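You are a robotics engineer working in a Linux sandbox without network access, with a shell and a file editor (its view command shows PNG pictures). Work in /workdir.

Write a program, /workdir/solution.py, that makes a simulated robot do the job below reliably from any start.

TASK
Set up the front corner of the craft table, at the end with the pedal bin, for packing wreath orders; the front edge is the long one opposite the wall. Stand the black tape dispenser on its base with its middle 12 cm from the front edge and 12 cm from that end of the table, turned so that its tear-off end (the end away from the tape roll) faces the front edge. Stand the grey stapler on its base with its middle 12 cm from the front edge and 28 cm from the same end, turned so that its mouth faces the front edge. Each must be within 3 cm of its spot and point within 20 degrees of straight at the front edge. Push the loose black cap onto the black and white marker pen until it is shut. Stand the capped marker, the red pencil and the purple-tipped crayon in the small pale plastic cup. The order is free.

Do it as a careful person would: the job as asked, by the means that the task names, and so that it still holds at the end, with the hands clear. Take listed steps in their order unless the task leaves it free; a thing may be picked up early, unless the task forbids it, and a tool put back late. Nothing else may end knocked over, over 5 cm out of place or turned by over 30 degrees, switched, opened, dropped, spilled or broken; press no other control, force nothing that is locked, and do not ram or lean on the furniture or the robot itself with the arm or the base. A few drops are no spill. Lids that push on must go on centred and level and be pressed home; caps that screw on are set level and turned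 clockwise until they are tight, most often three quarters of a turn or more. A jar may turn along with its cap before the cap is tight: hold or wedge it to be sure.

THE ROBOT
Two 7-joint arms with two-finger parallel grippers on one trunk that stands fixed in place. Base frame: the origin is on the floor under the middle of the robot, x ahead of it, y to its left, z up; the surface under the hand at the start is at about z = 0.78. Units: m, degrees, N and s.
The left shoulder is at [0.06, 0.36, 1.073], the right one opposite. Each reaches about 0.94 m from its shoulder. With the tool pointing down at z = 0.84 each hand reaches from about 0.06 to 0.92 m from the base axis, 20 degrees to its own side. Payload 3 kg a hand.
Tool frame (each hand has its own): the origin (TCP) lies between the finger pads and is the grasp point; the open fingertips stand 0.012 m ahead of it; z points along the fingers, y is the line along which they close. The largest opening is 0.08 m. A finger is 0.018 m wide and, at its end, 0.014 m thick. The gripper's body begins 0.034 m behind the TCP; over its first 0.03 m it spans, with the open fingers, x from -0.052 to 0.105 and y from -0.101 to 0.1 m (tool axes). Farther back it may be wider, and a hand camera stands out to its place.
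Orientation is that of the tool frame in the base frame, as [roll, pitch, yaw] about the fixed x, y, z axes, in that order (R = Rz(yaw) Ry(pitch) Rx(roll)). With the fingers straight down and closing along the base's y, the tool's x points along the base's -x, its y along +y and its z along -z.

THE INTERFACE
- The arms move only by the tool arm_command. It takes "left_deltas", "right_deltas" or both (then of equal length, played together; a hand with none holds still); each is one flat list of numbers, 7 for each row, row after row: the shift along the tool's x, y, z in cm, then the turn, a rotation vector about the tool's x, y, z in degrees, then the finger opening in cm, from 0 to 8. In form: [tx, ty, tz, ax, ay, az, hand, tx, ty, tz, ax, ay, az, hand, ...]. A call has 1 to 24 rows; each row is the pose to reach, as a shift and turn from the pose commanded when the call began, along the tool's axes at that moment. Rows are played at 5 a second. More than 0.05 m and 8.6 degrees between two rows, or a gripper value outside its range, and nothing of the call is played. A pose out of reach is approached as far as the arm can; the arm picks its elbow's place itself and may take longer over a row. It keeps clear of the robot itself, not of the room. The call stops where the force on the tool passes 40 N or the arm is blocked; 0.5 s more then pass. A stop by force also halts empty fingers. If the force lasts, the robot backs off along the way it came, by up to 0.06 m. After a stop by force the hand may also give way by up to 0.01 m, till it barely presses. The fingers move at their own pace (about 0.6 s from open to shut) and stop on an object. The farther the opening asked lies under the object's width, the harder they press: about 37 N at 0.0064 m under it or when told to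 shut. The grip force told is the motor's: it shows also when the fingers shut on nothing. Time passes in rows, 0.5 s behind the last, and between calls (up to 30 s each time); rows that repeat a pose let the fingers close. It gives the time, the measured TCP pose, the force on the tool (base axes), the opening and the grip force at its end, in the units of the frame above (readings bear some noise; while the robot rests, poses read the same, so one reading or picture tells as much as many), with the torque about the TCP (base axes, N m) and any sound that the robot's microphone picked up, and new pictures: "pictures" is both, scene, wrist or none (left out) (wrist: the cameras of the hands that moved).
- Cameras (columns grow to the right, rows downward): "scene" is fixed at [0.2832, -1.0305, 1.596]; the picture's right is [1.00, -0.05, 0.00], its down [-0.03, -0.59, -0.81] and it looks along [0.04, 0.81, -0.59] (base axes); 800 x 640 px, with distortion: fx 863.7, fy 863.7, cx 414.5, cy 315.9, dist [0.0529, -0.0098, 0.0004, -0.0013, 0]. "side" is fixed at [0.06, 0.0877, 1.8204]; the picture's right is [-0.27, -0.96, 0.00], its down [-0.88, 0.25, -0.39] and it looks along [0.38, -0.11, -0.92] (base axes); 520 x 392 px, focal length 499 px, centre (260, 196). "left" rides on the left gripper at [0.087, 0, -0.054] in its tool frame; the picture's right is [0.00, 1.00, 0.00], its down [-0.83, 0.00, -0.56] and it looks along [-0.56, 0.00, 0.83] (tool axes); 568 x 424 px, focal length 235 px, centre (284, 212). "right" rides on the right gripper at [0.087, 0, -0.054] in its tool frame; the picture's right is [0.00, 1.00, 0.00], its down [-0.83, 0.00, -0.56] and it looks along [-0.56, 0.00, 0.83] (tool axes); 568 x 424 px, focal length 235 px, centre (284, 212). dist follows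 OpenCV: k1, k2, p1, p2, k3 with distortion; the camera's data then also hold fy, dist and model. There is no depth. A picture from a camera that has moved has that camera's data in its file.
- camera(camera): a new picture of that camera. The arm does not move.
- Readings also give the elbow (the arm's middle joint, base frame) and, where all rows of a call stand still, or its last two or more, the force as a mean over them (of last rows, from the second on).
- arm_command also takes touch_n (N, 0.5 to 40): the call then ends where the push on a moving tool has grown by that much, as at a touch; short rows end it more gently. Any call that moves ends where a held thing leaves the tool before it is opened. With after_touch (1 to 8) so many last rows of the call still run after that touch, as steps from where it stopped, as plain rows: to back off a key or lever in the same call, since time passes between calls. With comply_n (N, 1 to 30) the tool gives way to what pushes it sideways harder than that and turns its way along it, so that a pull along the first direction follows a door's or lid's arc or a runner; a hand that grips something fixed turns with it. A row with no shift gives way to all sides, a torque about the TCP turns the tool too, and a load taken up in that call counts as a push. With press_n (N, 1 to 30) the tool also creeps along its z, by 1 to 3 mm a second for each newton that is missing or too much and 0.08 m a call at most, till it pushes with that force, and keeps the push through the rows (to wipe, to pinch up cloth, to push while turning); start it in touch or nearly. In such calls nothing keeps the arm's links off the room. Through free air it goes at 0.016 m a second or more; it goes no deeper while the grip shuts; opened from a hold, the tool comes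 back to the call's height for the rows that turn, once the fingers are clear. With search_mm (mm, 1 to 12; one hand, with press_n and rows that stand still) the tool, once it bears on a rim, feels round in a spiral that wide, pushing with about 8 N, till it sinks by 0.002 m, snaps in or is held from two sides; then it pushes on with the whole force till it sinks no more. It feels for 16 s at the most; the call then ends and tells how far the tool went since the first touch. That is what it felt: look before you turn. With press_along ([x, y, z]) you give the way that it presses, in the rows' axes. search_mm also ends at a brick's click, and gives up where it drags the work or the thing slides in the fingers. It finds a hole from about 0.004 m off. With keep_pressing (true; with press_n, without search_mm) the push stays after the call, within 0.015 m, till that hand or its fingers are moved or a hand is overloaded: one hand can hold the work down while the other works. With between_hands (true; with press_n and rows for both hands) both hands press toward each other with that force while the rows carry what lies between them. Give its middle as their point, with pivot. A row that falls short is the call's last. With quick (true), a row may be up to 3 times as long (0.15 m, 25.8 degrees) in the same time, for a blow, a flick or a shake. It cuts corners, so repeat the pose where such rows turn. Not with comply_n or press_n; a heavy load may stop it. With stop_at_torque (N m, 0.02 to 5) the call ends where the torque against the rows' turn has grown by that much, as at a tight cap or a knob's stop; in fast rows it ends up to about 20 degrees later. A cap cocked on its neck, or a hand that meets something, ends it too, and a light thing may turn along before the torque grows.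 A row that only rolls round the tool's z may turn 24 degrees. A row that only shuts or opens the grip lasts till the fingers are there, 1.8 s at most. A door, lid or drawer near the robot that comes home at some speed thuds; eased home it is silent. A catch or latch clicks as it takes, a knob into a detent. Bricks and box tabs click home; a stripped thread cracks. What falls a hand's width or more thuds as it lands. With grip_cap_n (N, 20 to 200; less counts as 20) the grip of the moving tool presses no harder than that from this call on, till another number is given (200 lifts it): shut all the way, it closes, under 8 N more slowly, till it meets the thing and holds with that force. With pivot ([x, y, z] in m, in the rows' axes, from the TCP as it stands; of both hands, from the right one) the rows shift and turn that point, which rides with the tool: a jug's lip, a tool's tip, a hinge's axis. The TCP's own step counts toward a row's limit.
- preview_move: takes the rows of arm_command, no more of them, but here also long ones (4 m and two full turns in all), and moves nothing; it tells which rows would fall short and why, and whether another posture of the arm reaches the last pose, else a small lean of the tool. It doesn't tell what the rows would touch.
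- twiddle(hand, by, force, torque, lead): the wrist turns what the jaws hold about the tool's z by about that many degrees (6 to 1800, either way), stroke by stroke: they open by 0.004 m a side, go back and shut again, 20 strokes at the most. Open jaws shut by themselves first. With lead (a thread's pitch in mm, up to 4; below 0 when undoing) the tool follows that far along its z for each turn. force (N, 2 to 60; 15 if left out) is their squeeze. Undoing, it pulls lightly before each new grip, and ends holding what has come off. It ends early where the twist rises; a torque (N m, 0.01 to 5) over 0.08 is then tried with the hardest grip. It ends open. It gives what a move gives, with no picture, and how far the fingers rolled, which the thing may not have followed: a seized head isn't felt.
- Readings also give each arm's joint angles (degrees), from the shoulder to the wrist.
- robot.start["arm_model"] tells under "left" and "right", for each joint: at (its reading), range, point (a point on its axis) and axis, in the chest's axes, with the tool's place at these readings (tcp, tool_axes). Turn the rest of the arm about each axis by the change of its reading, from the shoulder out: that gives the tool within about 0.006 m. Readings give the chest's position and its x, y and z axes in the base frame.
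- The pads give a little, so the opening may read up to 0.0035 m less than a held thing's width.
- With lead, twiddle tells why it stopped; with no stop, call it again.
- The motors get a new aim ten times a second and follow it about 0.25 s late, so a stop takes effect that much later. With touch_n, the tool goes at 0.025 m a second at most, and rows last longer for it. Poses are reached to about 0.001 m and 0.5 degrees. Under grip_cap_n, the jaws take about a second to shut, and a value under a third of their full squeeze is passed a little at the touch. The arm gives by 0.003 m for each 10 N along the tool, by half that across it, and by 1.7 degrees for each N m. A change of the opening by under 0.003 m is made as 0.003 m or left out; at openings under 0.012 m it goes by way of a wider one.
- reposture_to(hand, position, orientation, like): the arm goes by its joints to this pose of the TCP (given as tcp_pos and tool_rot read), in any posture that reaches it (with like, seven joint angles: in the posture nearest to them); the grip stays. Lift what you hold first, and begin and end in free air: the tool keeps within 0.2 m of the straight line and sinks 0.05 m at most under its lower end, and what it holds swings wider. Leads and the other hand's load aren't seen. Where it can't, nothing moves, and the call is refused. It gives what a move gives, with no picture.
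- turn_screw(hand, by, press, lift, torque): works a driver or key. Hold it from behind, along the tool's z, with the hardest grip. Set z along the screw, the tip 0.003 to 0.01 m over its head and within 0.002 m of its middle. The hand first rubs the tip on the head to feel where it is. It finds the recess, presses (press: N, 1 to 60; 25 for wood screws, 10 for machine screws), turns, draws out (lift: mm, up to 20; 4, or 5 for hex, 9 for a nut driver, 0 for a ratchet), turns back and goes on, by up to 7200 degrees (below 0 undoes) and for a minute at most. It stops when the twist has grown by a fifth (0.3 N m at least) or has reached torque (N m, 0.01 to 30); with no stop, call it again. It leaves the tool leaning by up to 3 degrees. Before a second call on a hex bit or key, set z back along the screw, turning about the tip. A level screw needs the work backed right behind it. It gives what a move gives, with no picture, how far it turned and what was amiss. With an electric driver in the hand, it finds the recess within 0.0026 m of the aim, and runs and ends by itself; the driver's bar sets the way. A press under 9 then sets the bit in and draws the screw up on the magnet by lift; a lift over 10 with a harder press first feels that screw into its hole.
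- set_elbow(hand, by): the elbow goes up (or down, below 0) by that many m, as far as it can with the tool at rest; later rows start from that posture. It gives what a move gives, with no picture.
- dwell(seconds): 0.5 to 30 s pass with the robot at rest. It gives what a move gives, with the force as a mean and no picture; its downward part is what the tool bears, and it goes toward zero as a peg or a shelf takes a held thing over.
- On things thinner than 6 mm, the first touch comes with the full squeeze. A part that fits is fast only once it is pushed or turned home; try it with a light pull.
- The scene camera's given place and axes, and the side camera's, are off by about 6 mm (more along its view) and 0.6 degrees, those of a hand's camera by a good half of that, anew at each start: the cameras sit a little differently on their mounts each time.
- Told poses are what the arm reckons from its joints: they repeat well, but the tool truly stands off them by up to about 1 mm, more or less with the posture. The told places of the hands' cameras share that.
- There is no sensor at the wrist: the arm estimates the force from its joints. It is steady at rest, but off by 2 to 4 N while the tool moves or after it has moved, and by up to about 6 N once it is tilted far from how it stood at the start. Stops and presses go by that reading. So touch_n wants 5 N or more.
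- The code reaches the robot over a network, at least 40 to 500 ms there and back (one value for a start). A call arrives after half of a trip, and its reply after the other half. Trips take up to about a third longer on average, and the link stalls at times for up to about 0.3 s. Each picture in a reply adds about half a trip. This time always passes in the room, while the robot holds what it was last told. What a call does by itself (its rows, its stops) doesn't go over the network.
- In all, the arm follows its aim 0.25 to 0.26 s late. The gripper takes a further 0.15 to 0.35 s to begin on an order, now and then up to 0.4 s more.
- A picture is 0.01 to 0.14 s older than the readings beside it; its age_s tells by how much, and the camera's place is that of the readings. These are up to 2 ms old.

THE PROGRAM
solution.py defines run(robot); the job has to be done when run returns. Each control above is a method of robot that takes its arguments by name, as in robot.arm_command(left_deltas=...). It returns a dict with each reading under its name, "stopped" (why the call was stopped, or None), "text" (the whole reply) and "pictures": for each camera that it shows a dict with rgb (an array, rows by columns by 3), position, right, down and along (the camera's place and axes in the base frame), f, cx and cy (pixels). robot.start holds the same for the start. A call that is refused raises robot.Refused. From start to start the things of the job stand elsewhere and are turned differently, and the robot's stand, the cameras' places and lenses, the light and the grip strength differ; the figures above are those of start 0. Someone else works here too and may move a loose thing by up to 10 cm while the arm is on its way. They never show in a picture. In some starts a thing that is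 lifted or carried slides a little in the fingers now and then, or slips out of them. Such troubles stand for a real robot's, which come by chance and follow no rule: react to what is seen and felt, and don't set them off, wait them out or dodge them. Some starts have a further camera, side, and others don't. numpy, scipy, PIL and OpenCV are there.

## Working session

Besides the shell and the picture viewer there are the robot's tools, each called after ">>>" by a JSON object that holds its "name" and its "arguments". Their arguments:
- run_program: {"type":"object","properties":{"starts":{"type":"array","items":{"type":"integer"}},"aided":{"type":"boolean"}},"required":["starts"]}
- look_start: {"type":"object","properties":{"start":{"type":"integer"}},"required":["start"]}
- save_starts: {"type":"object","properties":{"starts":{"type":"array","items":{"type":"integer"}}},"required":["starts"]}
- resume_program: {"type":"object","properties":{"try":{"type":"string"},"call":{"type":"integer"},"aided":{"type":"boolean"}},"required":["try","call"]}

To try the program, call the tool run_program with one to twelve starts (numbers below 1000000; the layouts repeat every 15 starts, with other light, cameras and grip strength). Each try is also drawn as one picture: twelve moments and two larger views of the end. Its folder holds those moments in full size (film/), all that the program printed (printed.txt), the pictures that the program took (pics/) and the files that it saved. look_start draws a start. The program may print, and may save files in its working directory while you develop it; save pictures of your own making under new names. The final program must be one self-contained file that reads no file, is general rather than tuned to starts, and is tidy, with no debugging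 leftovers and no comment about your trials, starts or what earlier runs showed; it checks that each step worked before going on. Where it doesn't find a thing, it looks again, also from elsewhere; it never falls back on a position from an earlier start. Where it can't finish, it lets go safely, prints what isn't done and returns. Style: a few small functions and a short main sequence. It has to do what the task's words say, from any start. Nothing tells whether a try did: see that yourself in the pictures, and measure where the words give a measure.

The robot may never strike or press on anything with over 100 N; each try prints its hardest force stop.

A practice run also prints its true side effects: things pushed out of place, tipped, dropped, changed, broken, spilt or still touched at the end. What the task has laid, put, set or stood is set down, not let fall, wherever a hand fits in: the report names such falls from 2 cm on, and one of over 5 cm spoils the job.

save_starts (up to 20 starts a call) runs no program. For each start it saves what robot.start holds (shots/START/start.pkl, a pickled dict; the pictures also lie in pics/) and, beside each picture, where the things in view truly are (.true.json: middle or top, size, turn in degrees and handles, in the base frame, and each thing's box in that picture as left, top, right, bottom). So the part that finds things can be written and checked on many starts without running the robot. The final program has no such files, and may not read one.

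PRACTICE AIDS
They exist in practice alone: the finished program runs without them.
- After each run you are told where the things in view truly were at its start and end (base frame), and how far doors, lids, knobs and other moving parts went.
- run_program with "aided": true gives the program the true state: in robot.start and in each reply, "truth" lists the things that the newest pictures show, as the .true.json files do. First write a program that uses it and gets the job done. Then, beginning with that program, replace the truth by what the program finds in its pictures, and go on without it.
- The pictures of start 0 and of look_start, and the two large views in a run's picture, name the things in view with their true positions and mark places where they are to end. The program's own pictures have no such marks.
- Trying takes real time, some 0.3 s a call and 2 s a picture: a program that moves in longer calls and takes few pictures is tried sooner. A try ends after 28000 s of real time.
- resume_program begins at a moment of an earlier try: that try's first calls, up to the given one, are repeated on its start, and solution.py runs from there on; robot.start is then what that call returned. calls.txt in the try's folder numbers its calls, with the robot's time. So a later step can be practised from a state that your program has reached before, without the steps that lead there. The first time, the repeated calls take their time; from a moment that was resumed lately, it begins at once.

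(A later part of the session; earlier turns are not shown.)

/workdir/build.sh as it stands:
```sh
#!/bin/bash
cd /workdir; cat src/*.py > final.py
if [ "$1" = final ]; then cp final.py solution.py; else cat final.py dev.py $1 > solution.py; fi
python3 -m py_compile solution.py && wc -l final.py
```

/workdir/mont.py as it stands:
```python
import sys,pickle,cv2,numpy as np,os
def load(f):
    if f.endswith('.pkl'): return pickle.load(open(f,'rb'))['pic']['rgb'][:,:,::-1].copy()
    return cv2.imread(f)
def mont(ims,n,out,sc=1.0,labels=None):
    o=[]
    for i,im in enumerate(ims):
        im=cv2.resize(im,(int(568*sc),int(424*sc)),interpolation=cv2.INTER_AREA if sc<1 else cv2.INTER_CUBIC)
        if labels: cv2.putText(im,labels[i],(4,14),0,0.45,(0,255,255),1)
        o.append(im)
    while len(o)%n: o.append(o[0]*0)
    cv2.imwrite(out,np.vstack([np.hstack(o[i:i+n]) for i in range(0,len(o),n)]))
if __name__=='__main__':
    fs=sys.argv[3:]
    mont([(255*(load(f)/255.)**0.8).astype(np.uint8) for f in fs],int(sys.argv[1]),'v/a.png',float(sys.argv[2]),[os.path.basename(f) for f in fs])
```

```bash
cd /workdir; for s in 84 85; do echo == $s; grep -v "truth" runs/047_start$s/log.txt | sed -n '/fetch/,$p' | cut -c1-200; grep "truth" runs/047_start$s/log.txt | grep -E "cup|pencil|marker" | cut -c1-120; done; tail -22 runs/047_start85/calls.txt | cut -c1-260
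```

```text
== 84
[34]  > fetch marker
[38]    approach right [  0.542  -0.14    0.876 269.642  40.   ] j [ 33  26   2 113 -35  70 -34]
[39]    find marker True 0.81 err mm [0.1, -0.7, -0.2] az 90 tilt 90 true 0.0 90
[42]    feel right left mm 0.9 F [ 3.8 -1.   1.4]
[43]    grip right 0 0.0172
[43]  > put_aside right
[43]    > set_down right
[45]      approach right [  0.6    -0.157   0.826 270.     39.899] j [ 32  37  -2 104 -37  67 -37]
[48]      feel right left mm 7.5 F [3.1 0.6 1.8]
[49]      grip right 0.041999999999999996 0.0422
[51]      find marker True 0.81 err mm [-0.7, -1.0, -0.2] az 90 tilt 90 true 1.0 90
[51]  > fetch marker
[51]    SETBACK no hand has room and reach for it
[51]  > let_go
[53]  > fetch crayon
[55]    approach left [  0.467   0.27    0.876 123.044  40.   ] j [ -2  17  23 129 -29  73 -16]
[56]    find crayon True 0.81 err mm [0.2, 1.1, -0.2] az -57 tilt 90 true -57.0 0
[59]    feel left left mm 0.9 F [2.7 0.9 0.9]
[60]    grip left 0 0.0068
[60]  > put_aside left
[60]    > set_down left
[63]      approach left [  0.48    0.174   0.826 270.     39.901] j [-12  18  28 143  73  32  37]
[65]      feel left left mm 8.5 F [ 0.3  0.5 -2.2]
[66]      grip left 0.032 0.0319
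[68]      find crayon True 0.77 err mm [0.0, -0.7, -0.2] az 90 tilt 90 true 90.0 0
[68]  > fetch pencil
[74]    approach right [  0.33   -0.043   0.876 -82.851 -25.   ] j [  58   -1   -7  156   69   19 -111]
[75]    find pencil True 0.78 err mm [-0.6, 1.5, -0.5] az -84 tilt 90 true -84.0 0
[79]    feel right left mm 6.4 F [ 0.9 -0.2  0.9]
[80]    grip right 0.0314 0.0312
[81]    SETBACK the fingers missed the pencil
[81]  > let_go
[83]  > let_go
[5]        truth marker [0.541, -0.16, 0.789] 0.0 90 pic 1
[5]        truth cup [0.747, -0.042, 0.81] 21.0 0 pic 1
[5]        truth pencil [0.327, -0.015, 0.784] -84.0 0 pic 1
[51]        truth marker [0.596, -0.177, 0.789] 1.0 90 pic 8
== 85
[36]  > fetch marker
[36]    SETBACK no hand has room and reach for it
[36]  > let_go
[38]  > fetch marker
[40]    approach right [  0.542  -0.2     0.876 270.179 -25.   ] j [  10   12    5  136   46   33 -115]
[41]    find marker True 0.65 err mm [0.3, 10.3, -0.2] az 90 tilt 90 true 0.0 90
[44]    feel right left mm 19.2 F [-0.1 -0.6  1.8]
[45]    grip right 0.041999999999999996 0.0421
[46]    SETBACK the fingers missed the marker
[46]  > let_go
[48]  > fetch crayon
[50]    approach left [  0.498   0.368   0.876 172.507  40.   ] j [-13  23  14 118  -9  80   0]
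[51]    find crayon True 0.82 err mm [-0.3, 0.3, -0.2] az -7 tilt 90 true -7.0 0
[54]    feel left left mm 0.3 F [0.9 1.6 0.3]
[55]    grip left 0 0.007
[55]  > put_aside left
[55]    > set_down left
[57]      approach left [  0.44    0.07    0.825 270.     40.2  ] j [ -4  20  38 142  87  22  36]
[59]      feel left left mm 8.2 F [-1.6  0.6  2.6]
[60]      grip left 0.032 0.0319
[62]      find crayon True 0.79 err mm [-0.2, -0.2, -0.2] az 90 tilt 90 true 90.0 0
[62]  > fetch pencil
[62]    SETBACK no hand has room and reach for it
[62]  > let_go
[64]  > let_go
[7]        truth marker [0.541, -0.16, 0.789] 0.0 90 pic 1
[7]        truth cup [0.614, -0.125, 0.81] 6.0 0 pic 1
[7]        truth pencil [0.35, -0.07, 0.784] -90.0 0 pic 1
[41]      truth cup [0.608, -0.199, 0.81] 5.0 0 pic 7
[51]      truth cup [0.617, -0.198, 0.81] 3.0 0 pic 8
43 108.9 s arm_command
44 110.3 s arm_command
45 111.1 s arm_command
46 112.3 s arm_command
47 114.3 s arm_command
48 116.8 s reposture_to
49 117.0 s preview_move
50 120.2 s arm_command
51 120.3 s camera
52 121.8 s arm_command
53 127.3 s arm_command
54 129.1 s arm_command
55 130.3 s arm_command
56 130.6 s preview_move
57 134.6 s arm_command
58 140.1 s arm_command
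59 141.4 s arm_command
60 142.6 s arm_command
61 144.0 s arm_command
62 144.1 s camera
63 146.3 s arm_command
64 149.5 s reposture_to
```

View /workdir/runs/047_start85/film.png

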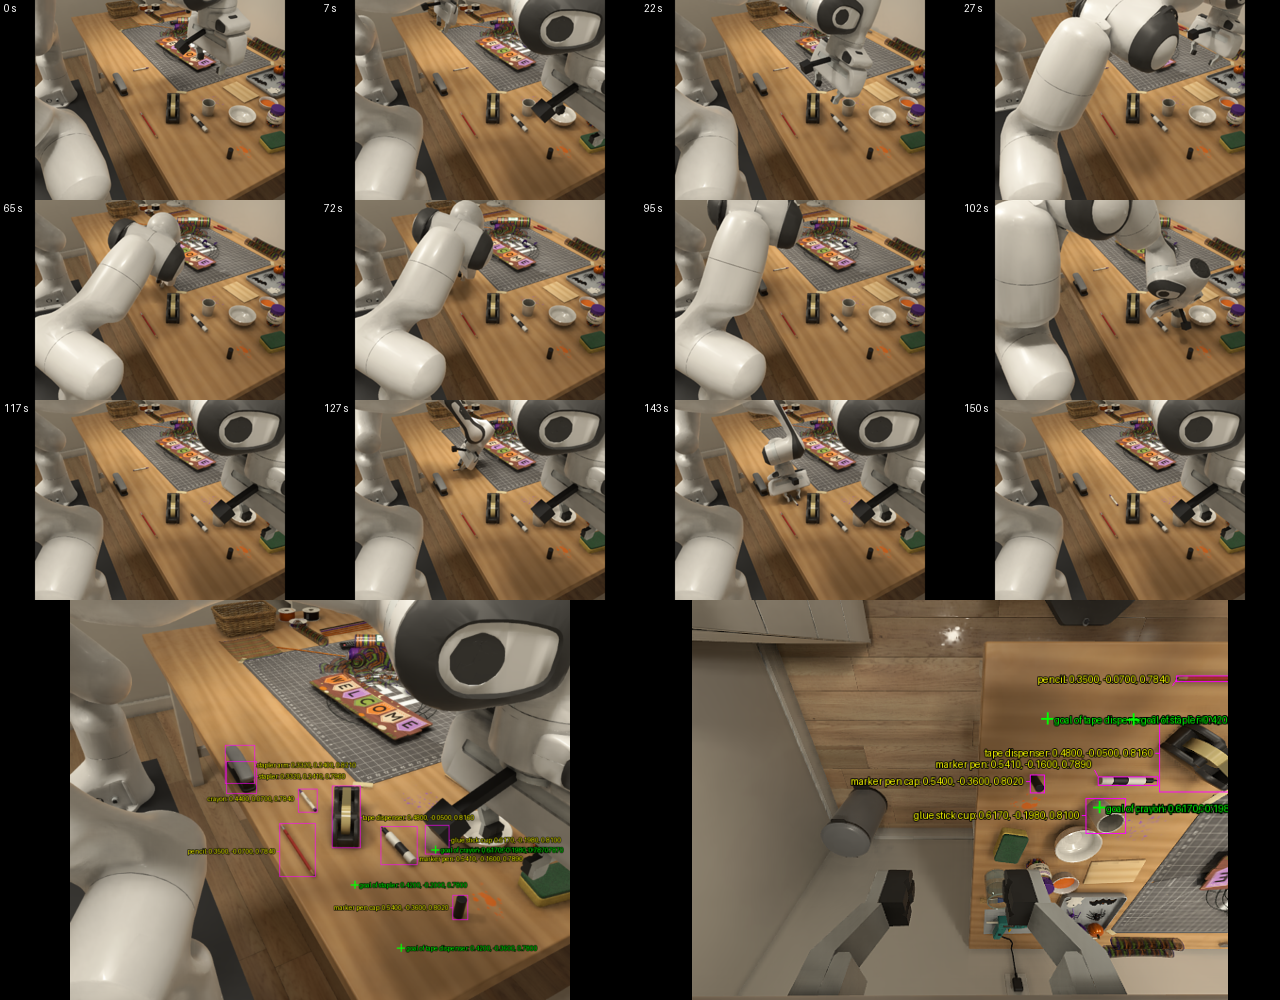

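```bash
cd /workdir; ./build.sh
```

```text
1453 final.py
```

>>> {"name": "resume_program", "arguments": {"try": "042_start122", "call": 78, "aided": true}}

```text
start 122: the program ran to its end; ended at 907 s after 367 calls; force stops 0; side effects: none; picture: runs/048_start122/film.png
truly, at the start (base frame, m): marker pen middle [0.541, -0.06, 0.789], turned 0.0 degrees; glue stick cup middle [0.635, 0.009, 0.81], turned -163.0 degrees; pencil middle [0.35, 0.03, 0.784], turned -90.0 degrees; crayon middle [0.386, 0.391, 0.784], turned -78.0 degrees; tape dispenser middle [0.499, 0.117, 0.816], turned -120.0 degrees; craft table right corner top [0.43, -0.16, 0.78], turned -90.0 degrees; stapler middle [0.347, 0.24, 0.796], turned -90.0 degrees; bead jar lid middle [0.815, -0.205, 0.859], turned -90.0 degrees; marker pen cap middle [0.54, -0.26, 0.802], turned -90.0 degrees; sponge middle [0.73, -0.29, 0.796]; bead jar middle [0.815, -0.205, 0.821], turned -90.0 degrees; small bowl middle [0.71, -0.13, 0.801], turned -90.0 degrees; stapler arm middle [0.347, 0.239, 0.821], turned to -0.0 degrees (shut 0.0, open 9.0); brush water jar middle [0.87, -0.31, 0.822], turned -90.0 degrees
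truly, at the end (base frame, m): marker pen middle [0.635, -0.007, 0.84], turned -177.0 degrees; glue stick cup middle [0.635, 0.008, 0.81], turned -162.0 degrees; pencil middle [0.631, 0.037, 0.861], turned -53.0 degrees; crayon middle [0.623, 0.017, 0.826], turned 87.0 degrees; tape dispenser middle [0.421, -0.258, 0.816], turned 0.0 degrees; craft table right corner top [0.43, -0.16, 0.78], turned -90.0 degrees; stapler middle [0.42, -0.097, 0.796], turned 1.0 degrees
truly, parts that move: stapler arm turns from 0 (shut) to 9 (open) degrees: -0 at the start, -0 to -0 on the way, -0 at the end
Setback: the dispenser slipped out of the fingers
Done: the capped marker is in its place.
Done: the dispenser is in its place.
Done: the stapler is in its place.
Done: the crayon is in its place.
Done: the pencil is in its place.
cpu 142 calls 366 MB 450
```

```bash
cd /workdir; ./build.sh final; awk 'length>120{print FILENAME": "FNR}' solution.py; grep -c "dev logging" solution.py; rm -rf src_ctx9a; cp -r src src_ctx9a; cp solution.py solution_v2.py
```

```text
1453 final.py
0
```

>>> {"name": "run_program", "arguments": {"starts": [124,125,126,127,128,129,130,131,132,133,134,135]}}

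```text
start 124: the program ran to its end; ended at 545 s after 258 calls; force stops 0; side effects: none; picture: runs/049_start124/film.png
truly, at the start (base frame, m): marker pen middle [0.441, 0.04, 0.789], turned 0.0 degrees; glue stick cup middle [0.55, 0.216, 0.81], turned -112.0 degrees; pencil middle [0.265, 0.185, 0.784], turned 85.0 degrees; crayon middle [0.404, 0.482, 0.784], turned -20.0 degrees; tape dispenser middle [0.38, 0.15, 0.816], turned -120.0 degrees; craft table right corner top [0.33, -0.06, 0.78], turned -90.0 degrees; stapler middle [0.395, 0.347, 0.796], turned -90.0 degrees; stapler arm middle [0.395, 0.346, 0.821], turned to -0.0 degrees (shut 0.0, open 9.0); bead jar lid middle [0.715, -0.105, 0.859], turned -90.0 degrees; bead jar middle [0.715, -0.105, 0.821], turned -90.0 degrees; small bowl middle [0.61, -0.03, 0.801], turned -90.0 degrees; sponge middle [0.63, -0.19, 0.796]; marker pen cap middle [0.44, -0.16, 0.802], turned -90.0 degrees; brush water jar middle [0.77, -0.21, 0.822], turned -90.0 degrees; paint dish middle [0.785, -0.01, 0.793], turned -90.0 degrees
truly, at the end (base frame, m): marker pen middle [0.553, 0.202, 0.841], turned -173.0 degrees; glue stick cup middle [0.548, 0.216, 0.81], turned -110.0 degrees; pencil middle [0.533, 0.239, 0.865], turned -95.0 degrees; crayon middle [0.54, 0.207, 0.823], turned 98.0 degrees; tape dispenser middle [0.319, -0.162, 0.816], turned 0.0 degrees; craft table right corner top [0.33, -0.06, 0.78], turned -90.0 degrees; stapler middle [0.32, -0.001, 0.796], turned 0.0 degrees
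truly, parts that move: stapler arm turns from 0 (shut) to 9 (open) degrees: -0 at the start, -0 to 0.3 on the way, -0 at the end
Done: the capped marker is in its place.
Done: the dispenser is in its place.
Done: the stapler is in its place.
Done: the crayon is in its place.
Done: the pencil is in its place.

start 125: the program ran to its end; ended at 631 s after 288 calls; force stops 0; side effects: none; picture: runs/049_start125/film.png
truly, at the start (base frame, m): marker pen middle [0.441, 0.04, 0.789], turned 0.0 degrees; glue stick cup middle [0.453, -0.076, 0.81], turned 33.0 degrees; pencil middle [0.22, 0.184, 0.784], turned -75.0 degrees; crayon middle [0.433, 0.403, 0.784], turned 153.0 degrees; tape dispenser middle [0.38, 0.15, 0.816], turned -120.0 degrees; craft table right corner top [0.33, -0.06, 0.78], turned -90.0 degrees; stapler middle [0.357, 0.319, 0.796], turned -90.0 degrees; marker pen cap middle [0.44, -0.16, 0.802], turned -90.0 degrees; bead jar lid middle [0.715, -0.105, 0.859], turned -90.0 degrees; sponge middle [0.63, -0.19, 0.796]; small bowl middle [0.61, -0.03, 0.801], turned -90.0 degrees; bead jar middle [0.715, -0.105, 0.821], turned -90.0 degrees; stapler arm middle [0.357, 0.318, 0.821], turned to -0.0 degrees (shut 0.0, open 9.0); brush water jar middle [0.77, -0.21, 0.822], turned -90.0 degrees; paint dish middle [0.785, -0.01, 0.793], turned -90.0 degrees; welcome sign middle [0.713, 0.622, 0.801], turned -84.0 degrees
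truly, at the end (base frame, m): marker pen middle [0.455, -0.092, 0.841], turned -170.0 degrees; glue stick cup middle [0.454, -0.077, 0.81], turned 33.0 degrees; pencil middle [0.436, -0.052, 0.86], turned 103.0 degrees; crayon middle [0.47, -0.078, 0.83], turned -57.0 degrees; tape dispenser middle [0.325, -0.162, 0.816], turned 0.0 degrees; craft table right corner top [0.33, -0.06, 0.78], turned -90.0 degrees; stapler middle [0.32, -0.001, 0.796], turned 0.0 degrees
truly, parts that move: stapler arm turns from 0 (shut) to 9 (open) degrees: -0 at the start, -0 to 0.4 on the way, -0 at the end
Setback: the dispenser slipped out of the fingers
Done: the capped marker is in its place.
Done: the dispenser is in its place.
Done: the stapler is in its place.
Done: the crayon is in its place.
Done: the pencil is in its place.

start 126: the program ran to its end; ended at 579 s after 240 calls; force stops 0; side effects: none; picture: runs/049_start126/film.png
truly, at the start (base frame, m): marker pen middle [0.491, -0.11, 0.789], turned 0.0 degrees; glue stick cup middle [0.551, -0.204, 0.81], turned 113.0 degrees; pencil middle [0.304, 0.159, 0.784], turned -94.0 degrees; crayon middle [0.405, 0.322, 0.784], turned 92.0 degrees; tape dispenser middle [0.43, 0.0, 0.816], turned -120.0 degrees; craft table right corner top [0.38, -0.21, 0.78], turned -90.0 degrees; stapler middle [0.302, 0.341, 0.796], turned -90.0 degrees; marker pen cap middle [0.49, -0.31, 0.802], turned -90.0 degrees; bead jar lid middle [0.765, -0.255, 0.859], turned -90.0 degrees; sponge middle [0.68, -0.34, 0.796]; bead jar middle [0.765, -0.255, 0.821], turned -90.0 degrees; small bowl middle [0.66, -0.18, 0.801], turned -90.0 degrees; brush water jar middle [0.82, -0.36, 0.822], turned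 -90.0 degrees; stapler arm middle [0.302, 0.34, 0.821], turned to -0.0 degrees (shut 0.0, open 9.0); paint dish middle [0.835, -0.16, 0.793], turned -90.0 degrees
truly, at the end (base frame, m): marker pen middle [0.549, -0.219, 0.84], turned -171.0 degrees; glue stick cup middle [0.55, -0.204, 0.81], turned 113.0 degrees; pencil middle [0.53, -0.182, 0.862], turned 106.0 degrees; crayon middle [0.562, -0.212, 0.825], turned 90.0 degrees; tape dispenser middle [0.369, -0.305, 0.816], turned 0.0 degrees; craft table right corner top [0.38, -0.21, 0.78], turned -90.0 degrees; stapler middle [0.366, -0.146, 0.796], turned 0.0 degrees; marker pen cap middle [0.549, -0.245, 0.887], turned -27.0 degrees
truly, parts that move: stapler arm turns from 0 (shut) to 9 (open) degrees: -0 at the start, -0 to 0.3 on the way, -0 at the end
Done: the capped marker is in its place.
Done: the dispenser is in its place.
Done: the stapler is in its place.
Done: the crayon is in its place.
Done: the pencil is in its place.

start 127: the program ran to its end; ended at 574 s after 283 calls; force stops 0; side effects: none; picture: runs/049_start127/film.png
truly, at the start (base frame, m): marker pen middle [0.541, -0.01, 0.789], turned 0.0 degrees; glue stick cup middle [0.714, 0.135, 0.81], turned -107.0 degrees; pencil middle [0.384, 0.138, 0.784], turned 97.0 degrees; crayon middle [0.402, 0.281, 0.784], turned -20.0 degrees; tape dispenser middle [0.519, 0.145, 0.816], turned -120.0 degrees; craft table right corner top [0.43, -0.11, 0.78], turned -90.0 degrees; stapler middle [0.371, 0.441, 0.796], turned -90.0 degrees; marker pen cap middle [0.54, -0.21, 0.802], turned -90.0 degrees; stapler arm middle [0.371, 0.44, 0.821], turned to -0.0 degrees (shut 0.0, open 9.0); small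 bowl middle [0.71, -0.08, 0.801], turned -90.0 degrees; bead jar lid middle [0.815, -0.155, 0.859], turned -90.0 degrees; sponge middle [0.73, -0.24, 0.796]; bead jar middle [0.815, -0.155, 0.821], turned -90.0 degrees; brush water jar middle [0.87, -0.26, 0.822], turned -90.0 degrees
truly, at the end (base frame, m): marker pen middle [0.71, 0.122, 0.84], turned 163.0 degrees; glue stick cup middle [0.715, 0.136, 0.81], turned -109.0 degrees; pencil middle [0.698, 0.135, 0.87], turned 84.0 degrees; crayon middle [0.714, 0.152, 0.825], turned -149.0 degrees; tape dispenser middle [0.42, -0.21, 0.816], turned 0.0 degrees; craft table right corner top [0.43, -0.11, 0.78], turned -90.0 degrees; stapler middle [0.424, -0.049, 0.796], turned 0.0 degrees
truly, parts that move: stapler arm turns from 0 (shut) to 9 (open) degrees: -0 at the start, -0 to 0.2 on the way, -0 at the end
Setback: the fingers missed the pencil
Done: the capped marker is in its place.
Done: the dispenser is in its place.
Done: the stapler is in its place.
Done: the crayon is in its place.
Done: the pencil is in its place.

start 128: the program ran to its end; ended at 584 s after 234 calls; force stops 0; side effects: none; picture: runs/049_start128/film.png
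truly, at the start (base frame, m): marker pen middle [0.491, 0.04, 0.789], turned 0.0 degrees; glue stick cup middle [0.555, 0.159, 0.81], turned -15.0 degrees; pencil middle [0.262, 0.139, 0.784], turned 88.0 degrees; crayon middle [0.408, 0.375, 0.784], turned 132.0 degrees; tape dispenser middle [0.43, 0.15, 0.816], turned -120.0 degrees; craft table right corner top [0.38, -0.06, 0.78], turned -90.0 degrees; stapler middle [0.5, 0.491, 0.796], turned -90.0 degrees; stapler arm middle [0.5, 0.49, 0.821], turned to -0.0 degrees (shut 0.0, open 9.0); bead jar lid middle [0.765, -0.105, 0.859], turned -90.0 degrees; bead jar middle [0.765, -0.105, 0.821], turned -90.0 degrees; small bowl middle [0.66, -0.03, 0.801], turned -90.0 degrees; sponge middle [0.68, -0.19, 0.796]; brush water jar middle [0.82, -0.21, 0.822], turned -90.0 degrees; marker pen cap middle [0.49, -0.16, 0.802], turned -90.0 degrees; paint dish middle [0.835, -0.01, 0.793], turned -90.0 degrees; plywood plaque middle [0.8, 0.13, 0.783], turned -86.0 degrees
truly, at the end (base frame, m): marker pen middle [0.553, 0.143, 0.84], turned -174.0 degrees; glue stick cup middle [0.552, 0.157, 0.81], turned -14.0 degrees; pencil middle [0.558, 0.187, 0.859], turned -125.0 degrees; crayon middle [0.567, 0.153, 0.83], turned -13.0 degrees; tape dispenser middle [0.368, -0.161, 0.816], turned 0.0 degrees; craft table right corner top [0.38, -0.06, 0.78], turned -90.0 degrees; stapler middle [0.369, -0.003, 0.796], turned 0.0 degrees
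truly, parts that move: stapler arm turns from 0 (shut) to 9 (open) degrees: -0 at the start, -0 to 0.1 on the way, -0 at the end
Done: the capped marker is in its place.
Done: the dispenser is in its place.
Done: the stapler is in its place.
Done: the crayon is in its place.
Done: the pencil is in its place.

start 129: the program ran to its end; ended at 568 s after 284 calls; force stops 0; side effects: none; picture: runs/049_start129/film.png
truly, at the start (base frame, m): marker pen middle [0.541, -0.16, 0.789], turned 0.0 degrees; glue stick cup middle [0.747, -0.042, 0.81], turned 21.0 degrees; pencil middle [0.327, -0.015, 0.784], turned -84.0 degrees; crayon middle [0.468, 0.269, 0.784], turned -57.0 degrees; tape dispenser middle [0.492, 0.017, 0.816], turned -120.0 degrees; craft table right corner top [0.43, -0.26, 0.78], turned -90.0 degrees; stapler middle [0.313, 0.257, 0.796], turned -90.0 degrees; marker pen cap middle [0.54, -0.36, 0.802], turned -90.0 degrees; small bowl middle [0.71, -0.23, 0.801], turned -90.0 degrees; plywood plaque middle [0.85, -0.07, 0.783], turned -86.0 degrees; stapler arm middle [0.313, 0.256, 0.821], turned to -0.0 degrees (shut 0.0, open 9.0); bead jar lid middle [0.815, -0.305, 0.859], turned -90.0 degrees
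truly, at the end (base frame, m): marker pen middle [0.747, -0.058, 0.84], turned -175.0 degrees; glue stick cup middle [0.747, -0.043, 0.81], turned 22.0 degrees; pencil middle [0.759, -0.071, 0.86], turned 89.0 degrees; crayon middle [0.735, -0.035, 0.825], turned -94.0 degrees; tape dispenser middle [0.421, -0.36, 0.816], turned 0.0 degrees; craft table right corner top [0.43, -0.26, 0.78], turned -90.0 degrees; stapler middle [0.419, -0.2, 0.796], turned 0.0 degrees
truly, parts that move: stapler arm turns from 0 (shut) to 9 (open) degrees: -0 at the start, -0 to 0.9 on the way, -0 at the end
Setback: the fingers missed the pencil
Done: the capped marker is in its place.
Done: the dispenser is in its place.
Done: the stapler is in its place.
Done: the crayon is in its place.
Done: the pencil is in its place.

start 130: the program ran to its end; ended at 546 s after 231 calls; force stops 0; side effects: none; picture: runs/049_start130/film.png
truly, at the start (base frame, m): marker pen middle [0.541, -0.16, 0.789], turned 0.0 degrees; glue stick cup middle [0.614, -0.125, 0.81], turned 6.0 degrees; pencil middle [0.35, -0.07, 0.784], turned -90.0 degrees; crayon middle [0.498, 0.365, 0.784], turned -7.0 degrees; tape dispenser middle [0.48, -0.05, 0.816], turned -120.0 degrees; craft table right corner top [0.43, -0.26, 0.78], turned -90.0 degrees; stapler middle [0.332, 0.241, 0.796], turned -90.0 degrees; marker pen cap middle [0.54, -0.36, 0.802], turned -90.0 degrees; stapler arm middle [0.332, 0.24, 0.821], turned to -0.0 degrees (shut 0.0, open 9.0); small bowl middle [0.71, -0.23, 0.801], turned -90.0 degrees; bead jar lid middle [0.815, -0.305, 0.859], turned -90.0 degrees; sponge middle [0.73, -0.39, 0.796]
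truly, at the end (base frame, m): marker pen middle [0.615, -0.141, 0.84], turned -169.0 degrees; glue stick cup middle [0.616, -0.126, 0.81], turned 4.0 degrees; pencil middle [0.625, -0.097, 0.859], turned -84.0 degrees; crayon middle [0.602, -0.133, 0.825], turned 89.0 degrees; tape dispenser middle [0.42, -0.357, 0.816], turned 0.0 degrees; craft table right corner top [0.43, -0.26, 0.78], turned -90.0 degrees; stapler middle [0.419, -0.197, 0.796], turned 0.0 degrees
truly, parts that move: stapler arm turns from 0 (shut) to 9 (open) degrees: -0 at the start, -0 to 0.2 on the way, -0 at the end
Done: the capped marker is in its place.
Done: the dispenser is in its place.
Done: the stapler is in its place.
Done: the crayon is in its place.
Done: the pencil is in its place.

start 131: the program ran to its end; ended at 536 s after 253 calls; force stops 0; side effects: none; picture: runs/049_start131/film.png
truly, at the start (base frame, m): marker pen middle [0.541, -0.16, 0.789], turned 0.0 degrees; glue stick cup middle [0.681, -0.112, 0.81], turned 1.0 degrees; pencil middle [0.366, -0.025, 0.784], turned -100.0 degrees; crayon middle [0.527, 0.296, 0.784], turned -35.0 degrees; tape dispenser middle [0.52, 0.0, 0.816], turned -120.0 degrees; craft table right corner top [0.43, -0.26, 0.78], turned -90.0 degrees; stapler middle [0.4, 0.309, 0.796], turned -90.0 degrees; marker pen cap middle [0.54, -0.36, 0.802], turned -90.0 degrees; stapler arm middle [0.4, 0.308, 0.821], turned to -0.0 degrees (shut 0.0, open 9.0); small bowl middle [0.71, -0.23, 0.801], turned -90.0 degrees; bead jar lid middle [0.815, -0.305, 0.859], turned -90.0 degrees; sponge middle [0.73, -0.39, 0.796]; plywood plaque middle [0.85, -0.07, 0.783], turned -86.0 degrees; bead jar middle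 [0.815, -0.305, 0.821], turned -90.0 degrees
truly, at the end (base frame, m): marker pen middle [0.682, -0.128, 0.84], turned 171.0 degrees; glue stick cup middle [0.685, -0.114, 0.81], turned -1.0 degrees; pencil middle [0.666, -0.137, 0.859], turned 74.0 degrees; crayon middle [0.696, -0.125, 0.825], turned 74.0 degrees; tape dispenser middle [0.418, -0.357, 0.816], turned -1.0 degrees; craft table right corner top [0.43, -0.26, 0.78], turned -90.0 degrees; stapler middle [0.418, -0.196, 0.796], turned 0.0 degrees
truly, parts that move: stapler arm turns from 0 (shut) to 9 (open) degrees: -0 at the start, -0 to 0.4 on the way, -0 at the end
Done: the capped marker is in its place.
Done: the dispenser is in its place.
Done: the stapler is in its place.
Done: the crayon is in its place.
Done: the pencil is in its place.

start 132: the program ran to its end; ended at 497 s after 238 calls; force stops 0; side effects: none; picture: runs/049_start132/film.png
truly, at the start (base frame, m): marker pen middle [0.691, -0.11, 0.789], turned 0.0 degrees; glue stick cup middle [0.741, 0.017, 0.81], turned 101.0 degrees; pencil middle [0.468, 0.077, 0.784], turned 92.0 degrees; crayon middle [0.637, 0.186, 0.784], turned -40.0 degrees; tape dispenser middle [0.63, 0.0, 0.816], turned -120.0 degrees; craft table right corner top [0.58, -0.21, 0.78], turned -90.0 degrees; stapler middle [0.467, 0.327, 0.796], turned -90.0 degrees; stapler arm middle [0.467, 0.326, 0.821], turned to -0.0 degrees (shut 0.0, open 9.0); marker pen cap middle [0.69, -0.31, 0.802], turned -90.0 degrees
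truly, at the end (base frame, m): marker pen middle [0.742, 0.003, 0.84], turned -175.0 degrees; glue stick cup middle [0.742, 0.017, 0.81], turned 100.0 degrees; pencil middle [0.76, 0.019, 0.87], turned 141.0 degrees; crayon middle [0.729, 0.011, 0.824], turned 85.0 degrees; tape dispenser middle [0.569, -0.309, 0.816], turned 0.0 degrees; craft table right corner top [0.58, -0.21, 0.78], turned -90.0 degrees; stapler middle [0.571, -0.149, 0.796], turned 0.0 degrees
truly, parts that move: stapler arm turns from 0 (shut) to 9 (open) degrees: -0 at the start, -0 to 0.1 on the way, -0 at the end
Done: the capped marker is in its place.
Done: the dispenser is in its place.
Done: the stapler is in its place.
Done: the crayon is in its place.
Done: the pencil is in its place.

start 133: the program ran to its end; ended at 495 s after 232 calls; force stops 0; side effects: none; picture: runs/049_start133/film.png
truly, at the start (base frame, m): marker pen middle [0.541, 0.04, 0.789], turned 0.0 degrees; glue stick cup middle [0.598, 0.121, 0.81], turned -67.0 degrees; pencil middle [0.352, 0.206, 0.784], turned -106.0 degrees; crayon middle [0.547, 0.307, 0.784], turned 13.0 degrees; tape dispenser middle [0.48, 0.15, 0.816], turned -120.0 degrees; craft table right corner top [0.43, -0.06, 0.78], turned -90.0 degrees; stapler middle [0.562, 0.5, 0.796], turned -90.0 degrees; stapler arm middle [0.562, 0.499, 0.821], turned to -0.0 degrees (shut 0.0, open 9.0); bead jar lid middle [0.815, -0.105, 0.859], turned -90.0 degrees; small bowl middle [0.71, -0.03, 0.801], turned -90.0 degrees; marker pen cap middle [0.54, -0.16, 0.802], turned -90.0 degrees; bead jar middle [0.815, -0.105, 0.821], turned -90.0 degrees; sponge middle [0.73, -0.19, 0.796]; brush water jar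 middle [0.87, -0.21, 0.822], turned -90.0 degrees; paint dish middle [0.885, -0.01, 0.793], turned -90.0 degrees
truly, at the end (base frame, m): marker pen middle [0.601, 0.106, 0.841], turned -167.0 degrees; glue stick cup middle [0.598, 0.12, 0.81], turned -66.0 degrees; pencil middle [0.585, 0.111, 0.87], turned -151.0 degrees; crayon middle [0.605, 0.135, 0.826], turned -50.0 degrees; tape dispenser middle [0.419, -0.159, 0.816], turned 0.0 degrees; craft table right corner top [0.43, -0.06, 0.78], turned -90.0 degrees; stapler middle [0.422, 0.002, 0.796], turned 0.0 degrees
truly, parts that move: stapler arm turns from 0 (shut) to 9 (open) degrees: -0 at the start, -0 to 0.5 on the way, -0 at the end
Done: the capped marker is in its place.
Done: the dispenser is in its place.
Done: the stapler is in its place.
Done: the crayon is in its place.
Done: the pencil is in its place.

start 134: the program ran to its end; ended at 591 s after 291 calls; force stops 0; side effects: none; picture: runs/049_start134/film.png
truly, at the start (base frame, m): marker pen middle [0.491, 0.04, 0.789], turned 0.0 degrees; glue stick cup middle [0.565, 0.098, 0.81], turned 170.0 degrees; pencil middle [0.263, 0.138, 0.784], turned -94.0 degrees; crayon middle [0.362, 0.53, 0.784], turned 136.0 degrees; tape dispenser middle [0.451, 0.221, 0.816], turned -120.0 degrees; craft table right corner top [0.38, -0.06, 0.78], turned -90.0 degrees; stapler middle [0.266, 0.341, 0.796], turned -90.0 degrees; marker pen cap middle [0.49, -0.16, 0.802], turned -90.0 degrees; stapler arm middle [0.266, 0.34, 0.821], turned to -0.0 degrees (shut 0.0, open 9.0); small bowl middle [0.66, -0.03, 0.801], turned -90.0 degrees; welcome sign middle [0.763, 0.622, 0.801], turned -84.0 degrees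; bead jar lid middle [0.765, -0.105, 0.859], turned -90.0 degrees; sponge middle [0.68, -0.19, 0.796]
truly, at the end (base frame, m): marker pen middle [0.568, 0.081, 0.841], turned 180.0 degrees; glue stick cup middle [0.567, 0.095, 0.81], turned 170.0 degrees; pencil middle [0.579, 0.124, 0.859], turned 48.0 degrees; crayon middle [0.583, 0.092, 0.83], turned -163.0 degrees; tape dispenser middle [0.371, -0.162, 0.816], turned 0.0 degrees; craft table right corner top [0.38, -0.06, 0.78], turned -90.0 degrees; stapler middle [0.37, -0.003, 0.796], turned 0.0 degrees
truly, parts that move: stapler arm turns from 0 (shut) to 9 (open) degrees: -0 at the start, -0 to -0 on the way, -0 at the end
Setback: the dispenser slipped out of the fingers
Done: the capped marker is in its place.
Done: the dispenser is in its place.
Done: the stapler is in its place.
Done: the crayon is in its place.
Done: the pencil is in its place.

start 135: the program ran to its end; ended at 601 s after 283 calls; force stops 0; side effects: none; picture: runs/049_start135/film.png
truly, at the start (base frame, m): marker pen middle [0.491, -0.06, 0.789], turned 0.0 degrees; glue stick cup middle [0.578, 0.0, 0.81], turned 92.0 degrees; pencil middle [0.3, 0.03, 0.784], turned -90.0 degrees; crayon middle [0.438, 0.185, 0.784], turned -142.0 degrees; tape dispenser middle [0.43, 0.05, 0.816], turned -120.0 degrees; craft table right corner top [0.38, -0.16, 0.78], turned -90.0 degrees; stapler middle [0.342, 0.365, 0.796], turned -90.0 degrees; sponge middle [0.68, -0.29, 0.796]; marker pen cap middle [0.49, -0.26, 0.802], turned -90.0 degrees; bead jar lid middle [0.765, -0.205, 0.859], turned -90.0 degrees; stapler arm middle [0.342, 0.364, 0.821], turned to -0.0 degrees (shut 0.0,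 open 9.0); bead jar middle [0.765, -0.205, 0.821], turned -90.0 degrees; small bowl middle [0.66, -0.13, 0.801], turned -90.0 degrees; brush water jar middle [0.82, -0.31, 0.822], turned -90.0 degrees; paint dish middle [0.835, -0.11, 0.793], turned -90.0 degrees; craft brush middle [0.94, -0.249, 0.784], turned -87.0 degrees
truly, at the end (base frame, m): marker pen middle [0.572, -0.014, 0.84], turned 176.0 degrees; glue stick cup middle [0.577, -0.001, 0.81], turned 92.0 degrees; pencil middle [0.565, -0.007, 0.87], turned 137.0 degrees; crayon middle [0.572, 0.015, 0.826], turned -138.0 degrees; tape dispenser middle [0.37, -0.258, 0.816], turned 0.0 degrees; craft table right corner top [0.38, -0.16, 0.78], turned -90.0 degrees; stapler middle [0.367, -0.097, 0.796], turned 0.0 degrees
truly, parts that move: stapler arm turns from 0 (shut) to 9 (open) degrees: -0 at the start, -0 to 0.1 on the way, -0 at the end
Setback: the pencil slipped out of the fingers
Done: the capped marker is in its place.
Done: the dispenser is in its place.
Done: the stapler is in its place.
Done: the crayon is in its place.
Done: the pencil is in its place.
```

```bash
cd /workdir; cat endcup.py; python3 endcup.py runs/049_start1*; ls runs/049_start124 runs/049_start124/film; ls runs/049_start124/pics | tail -8
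```

```text
import sys,glob,cv2,numpy as np
from mont import mont
ims,labs=[],[]
for d in sys.argv[1:]:
    fs=sorted(glob.glob(d+'/pics/*.png'),key=lambda f:int(f.split('/')[-1].split('_')[0]))
    for f in fs[-2:]:
        im=cv2.imread(f)
        c=cv2.resize((255*(im[120:330,194:374]/255.)**0.7).astype(np.uint8),None,fx=1.25,fy=1.25,interpolation=cv2.INTER_CUBIC); ims.append(c); labs.append(d.split('_')[-1])
mont(ims,6,'v/a.png',0.42,labs)
runs/049_start124:
calls.txt
film
film.png
pics
printed.txt
solution.py

runs/049_start124/film:
00_0s.png
01_26s.png
02_69s.png
03_102s.png
04_128s.png
05_163s.png
06_196s.png
07_247s.png
08_293s.png
09_372s.png
10_439s.png
11_545s.png
279_right.json
279_right.png
283_right.json
283_right.png
288_right.json
288_right.png
293_left.json
293_left.png
```

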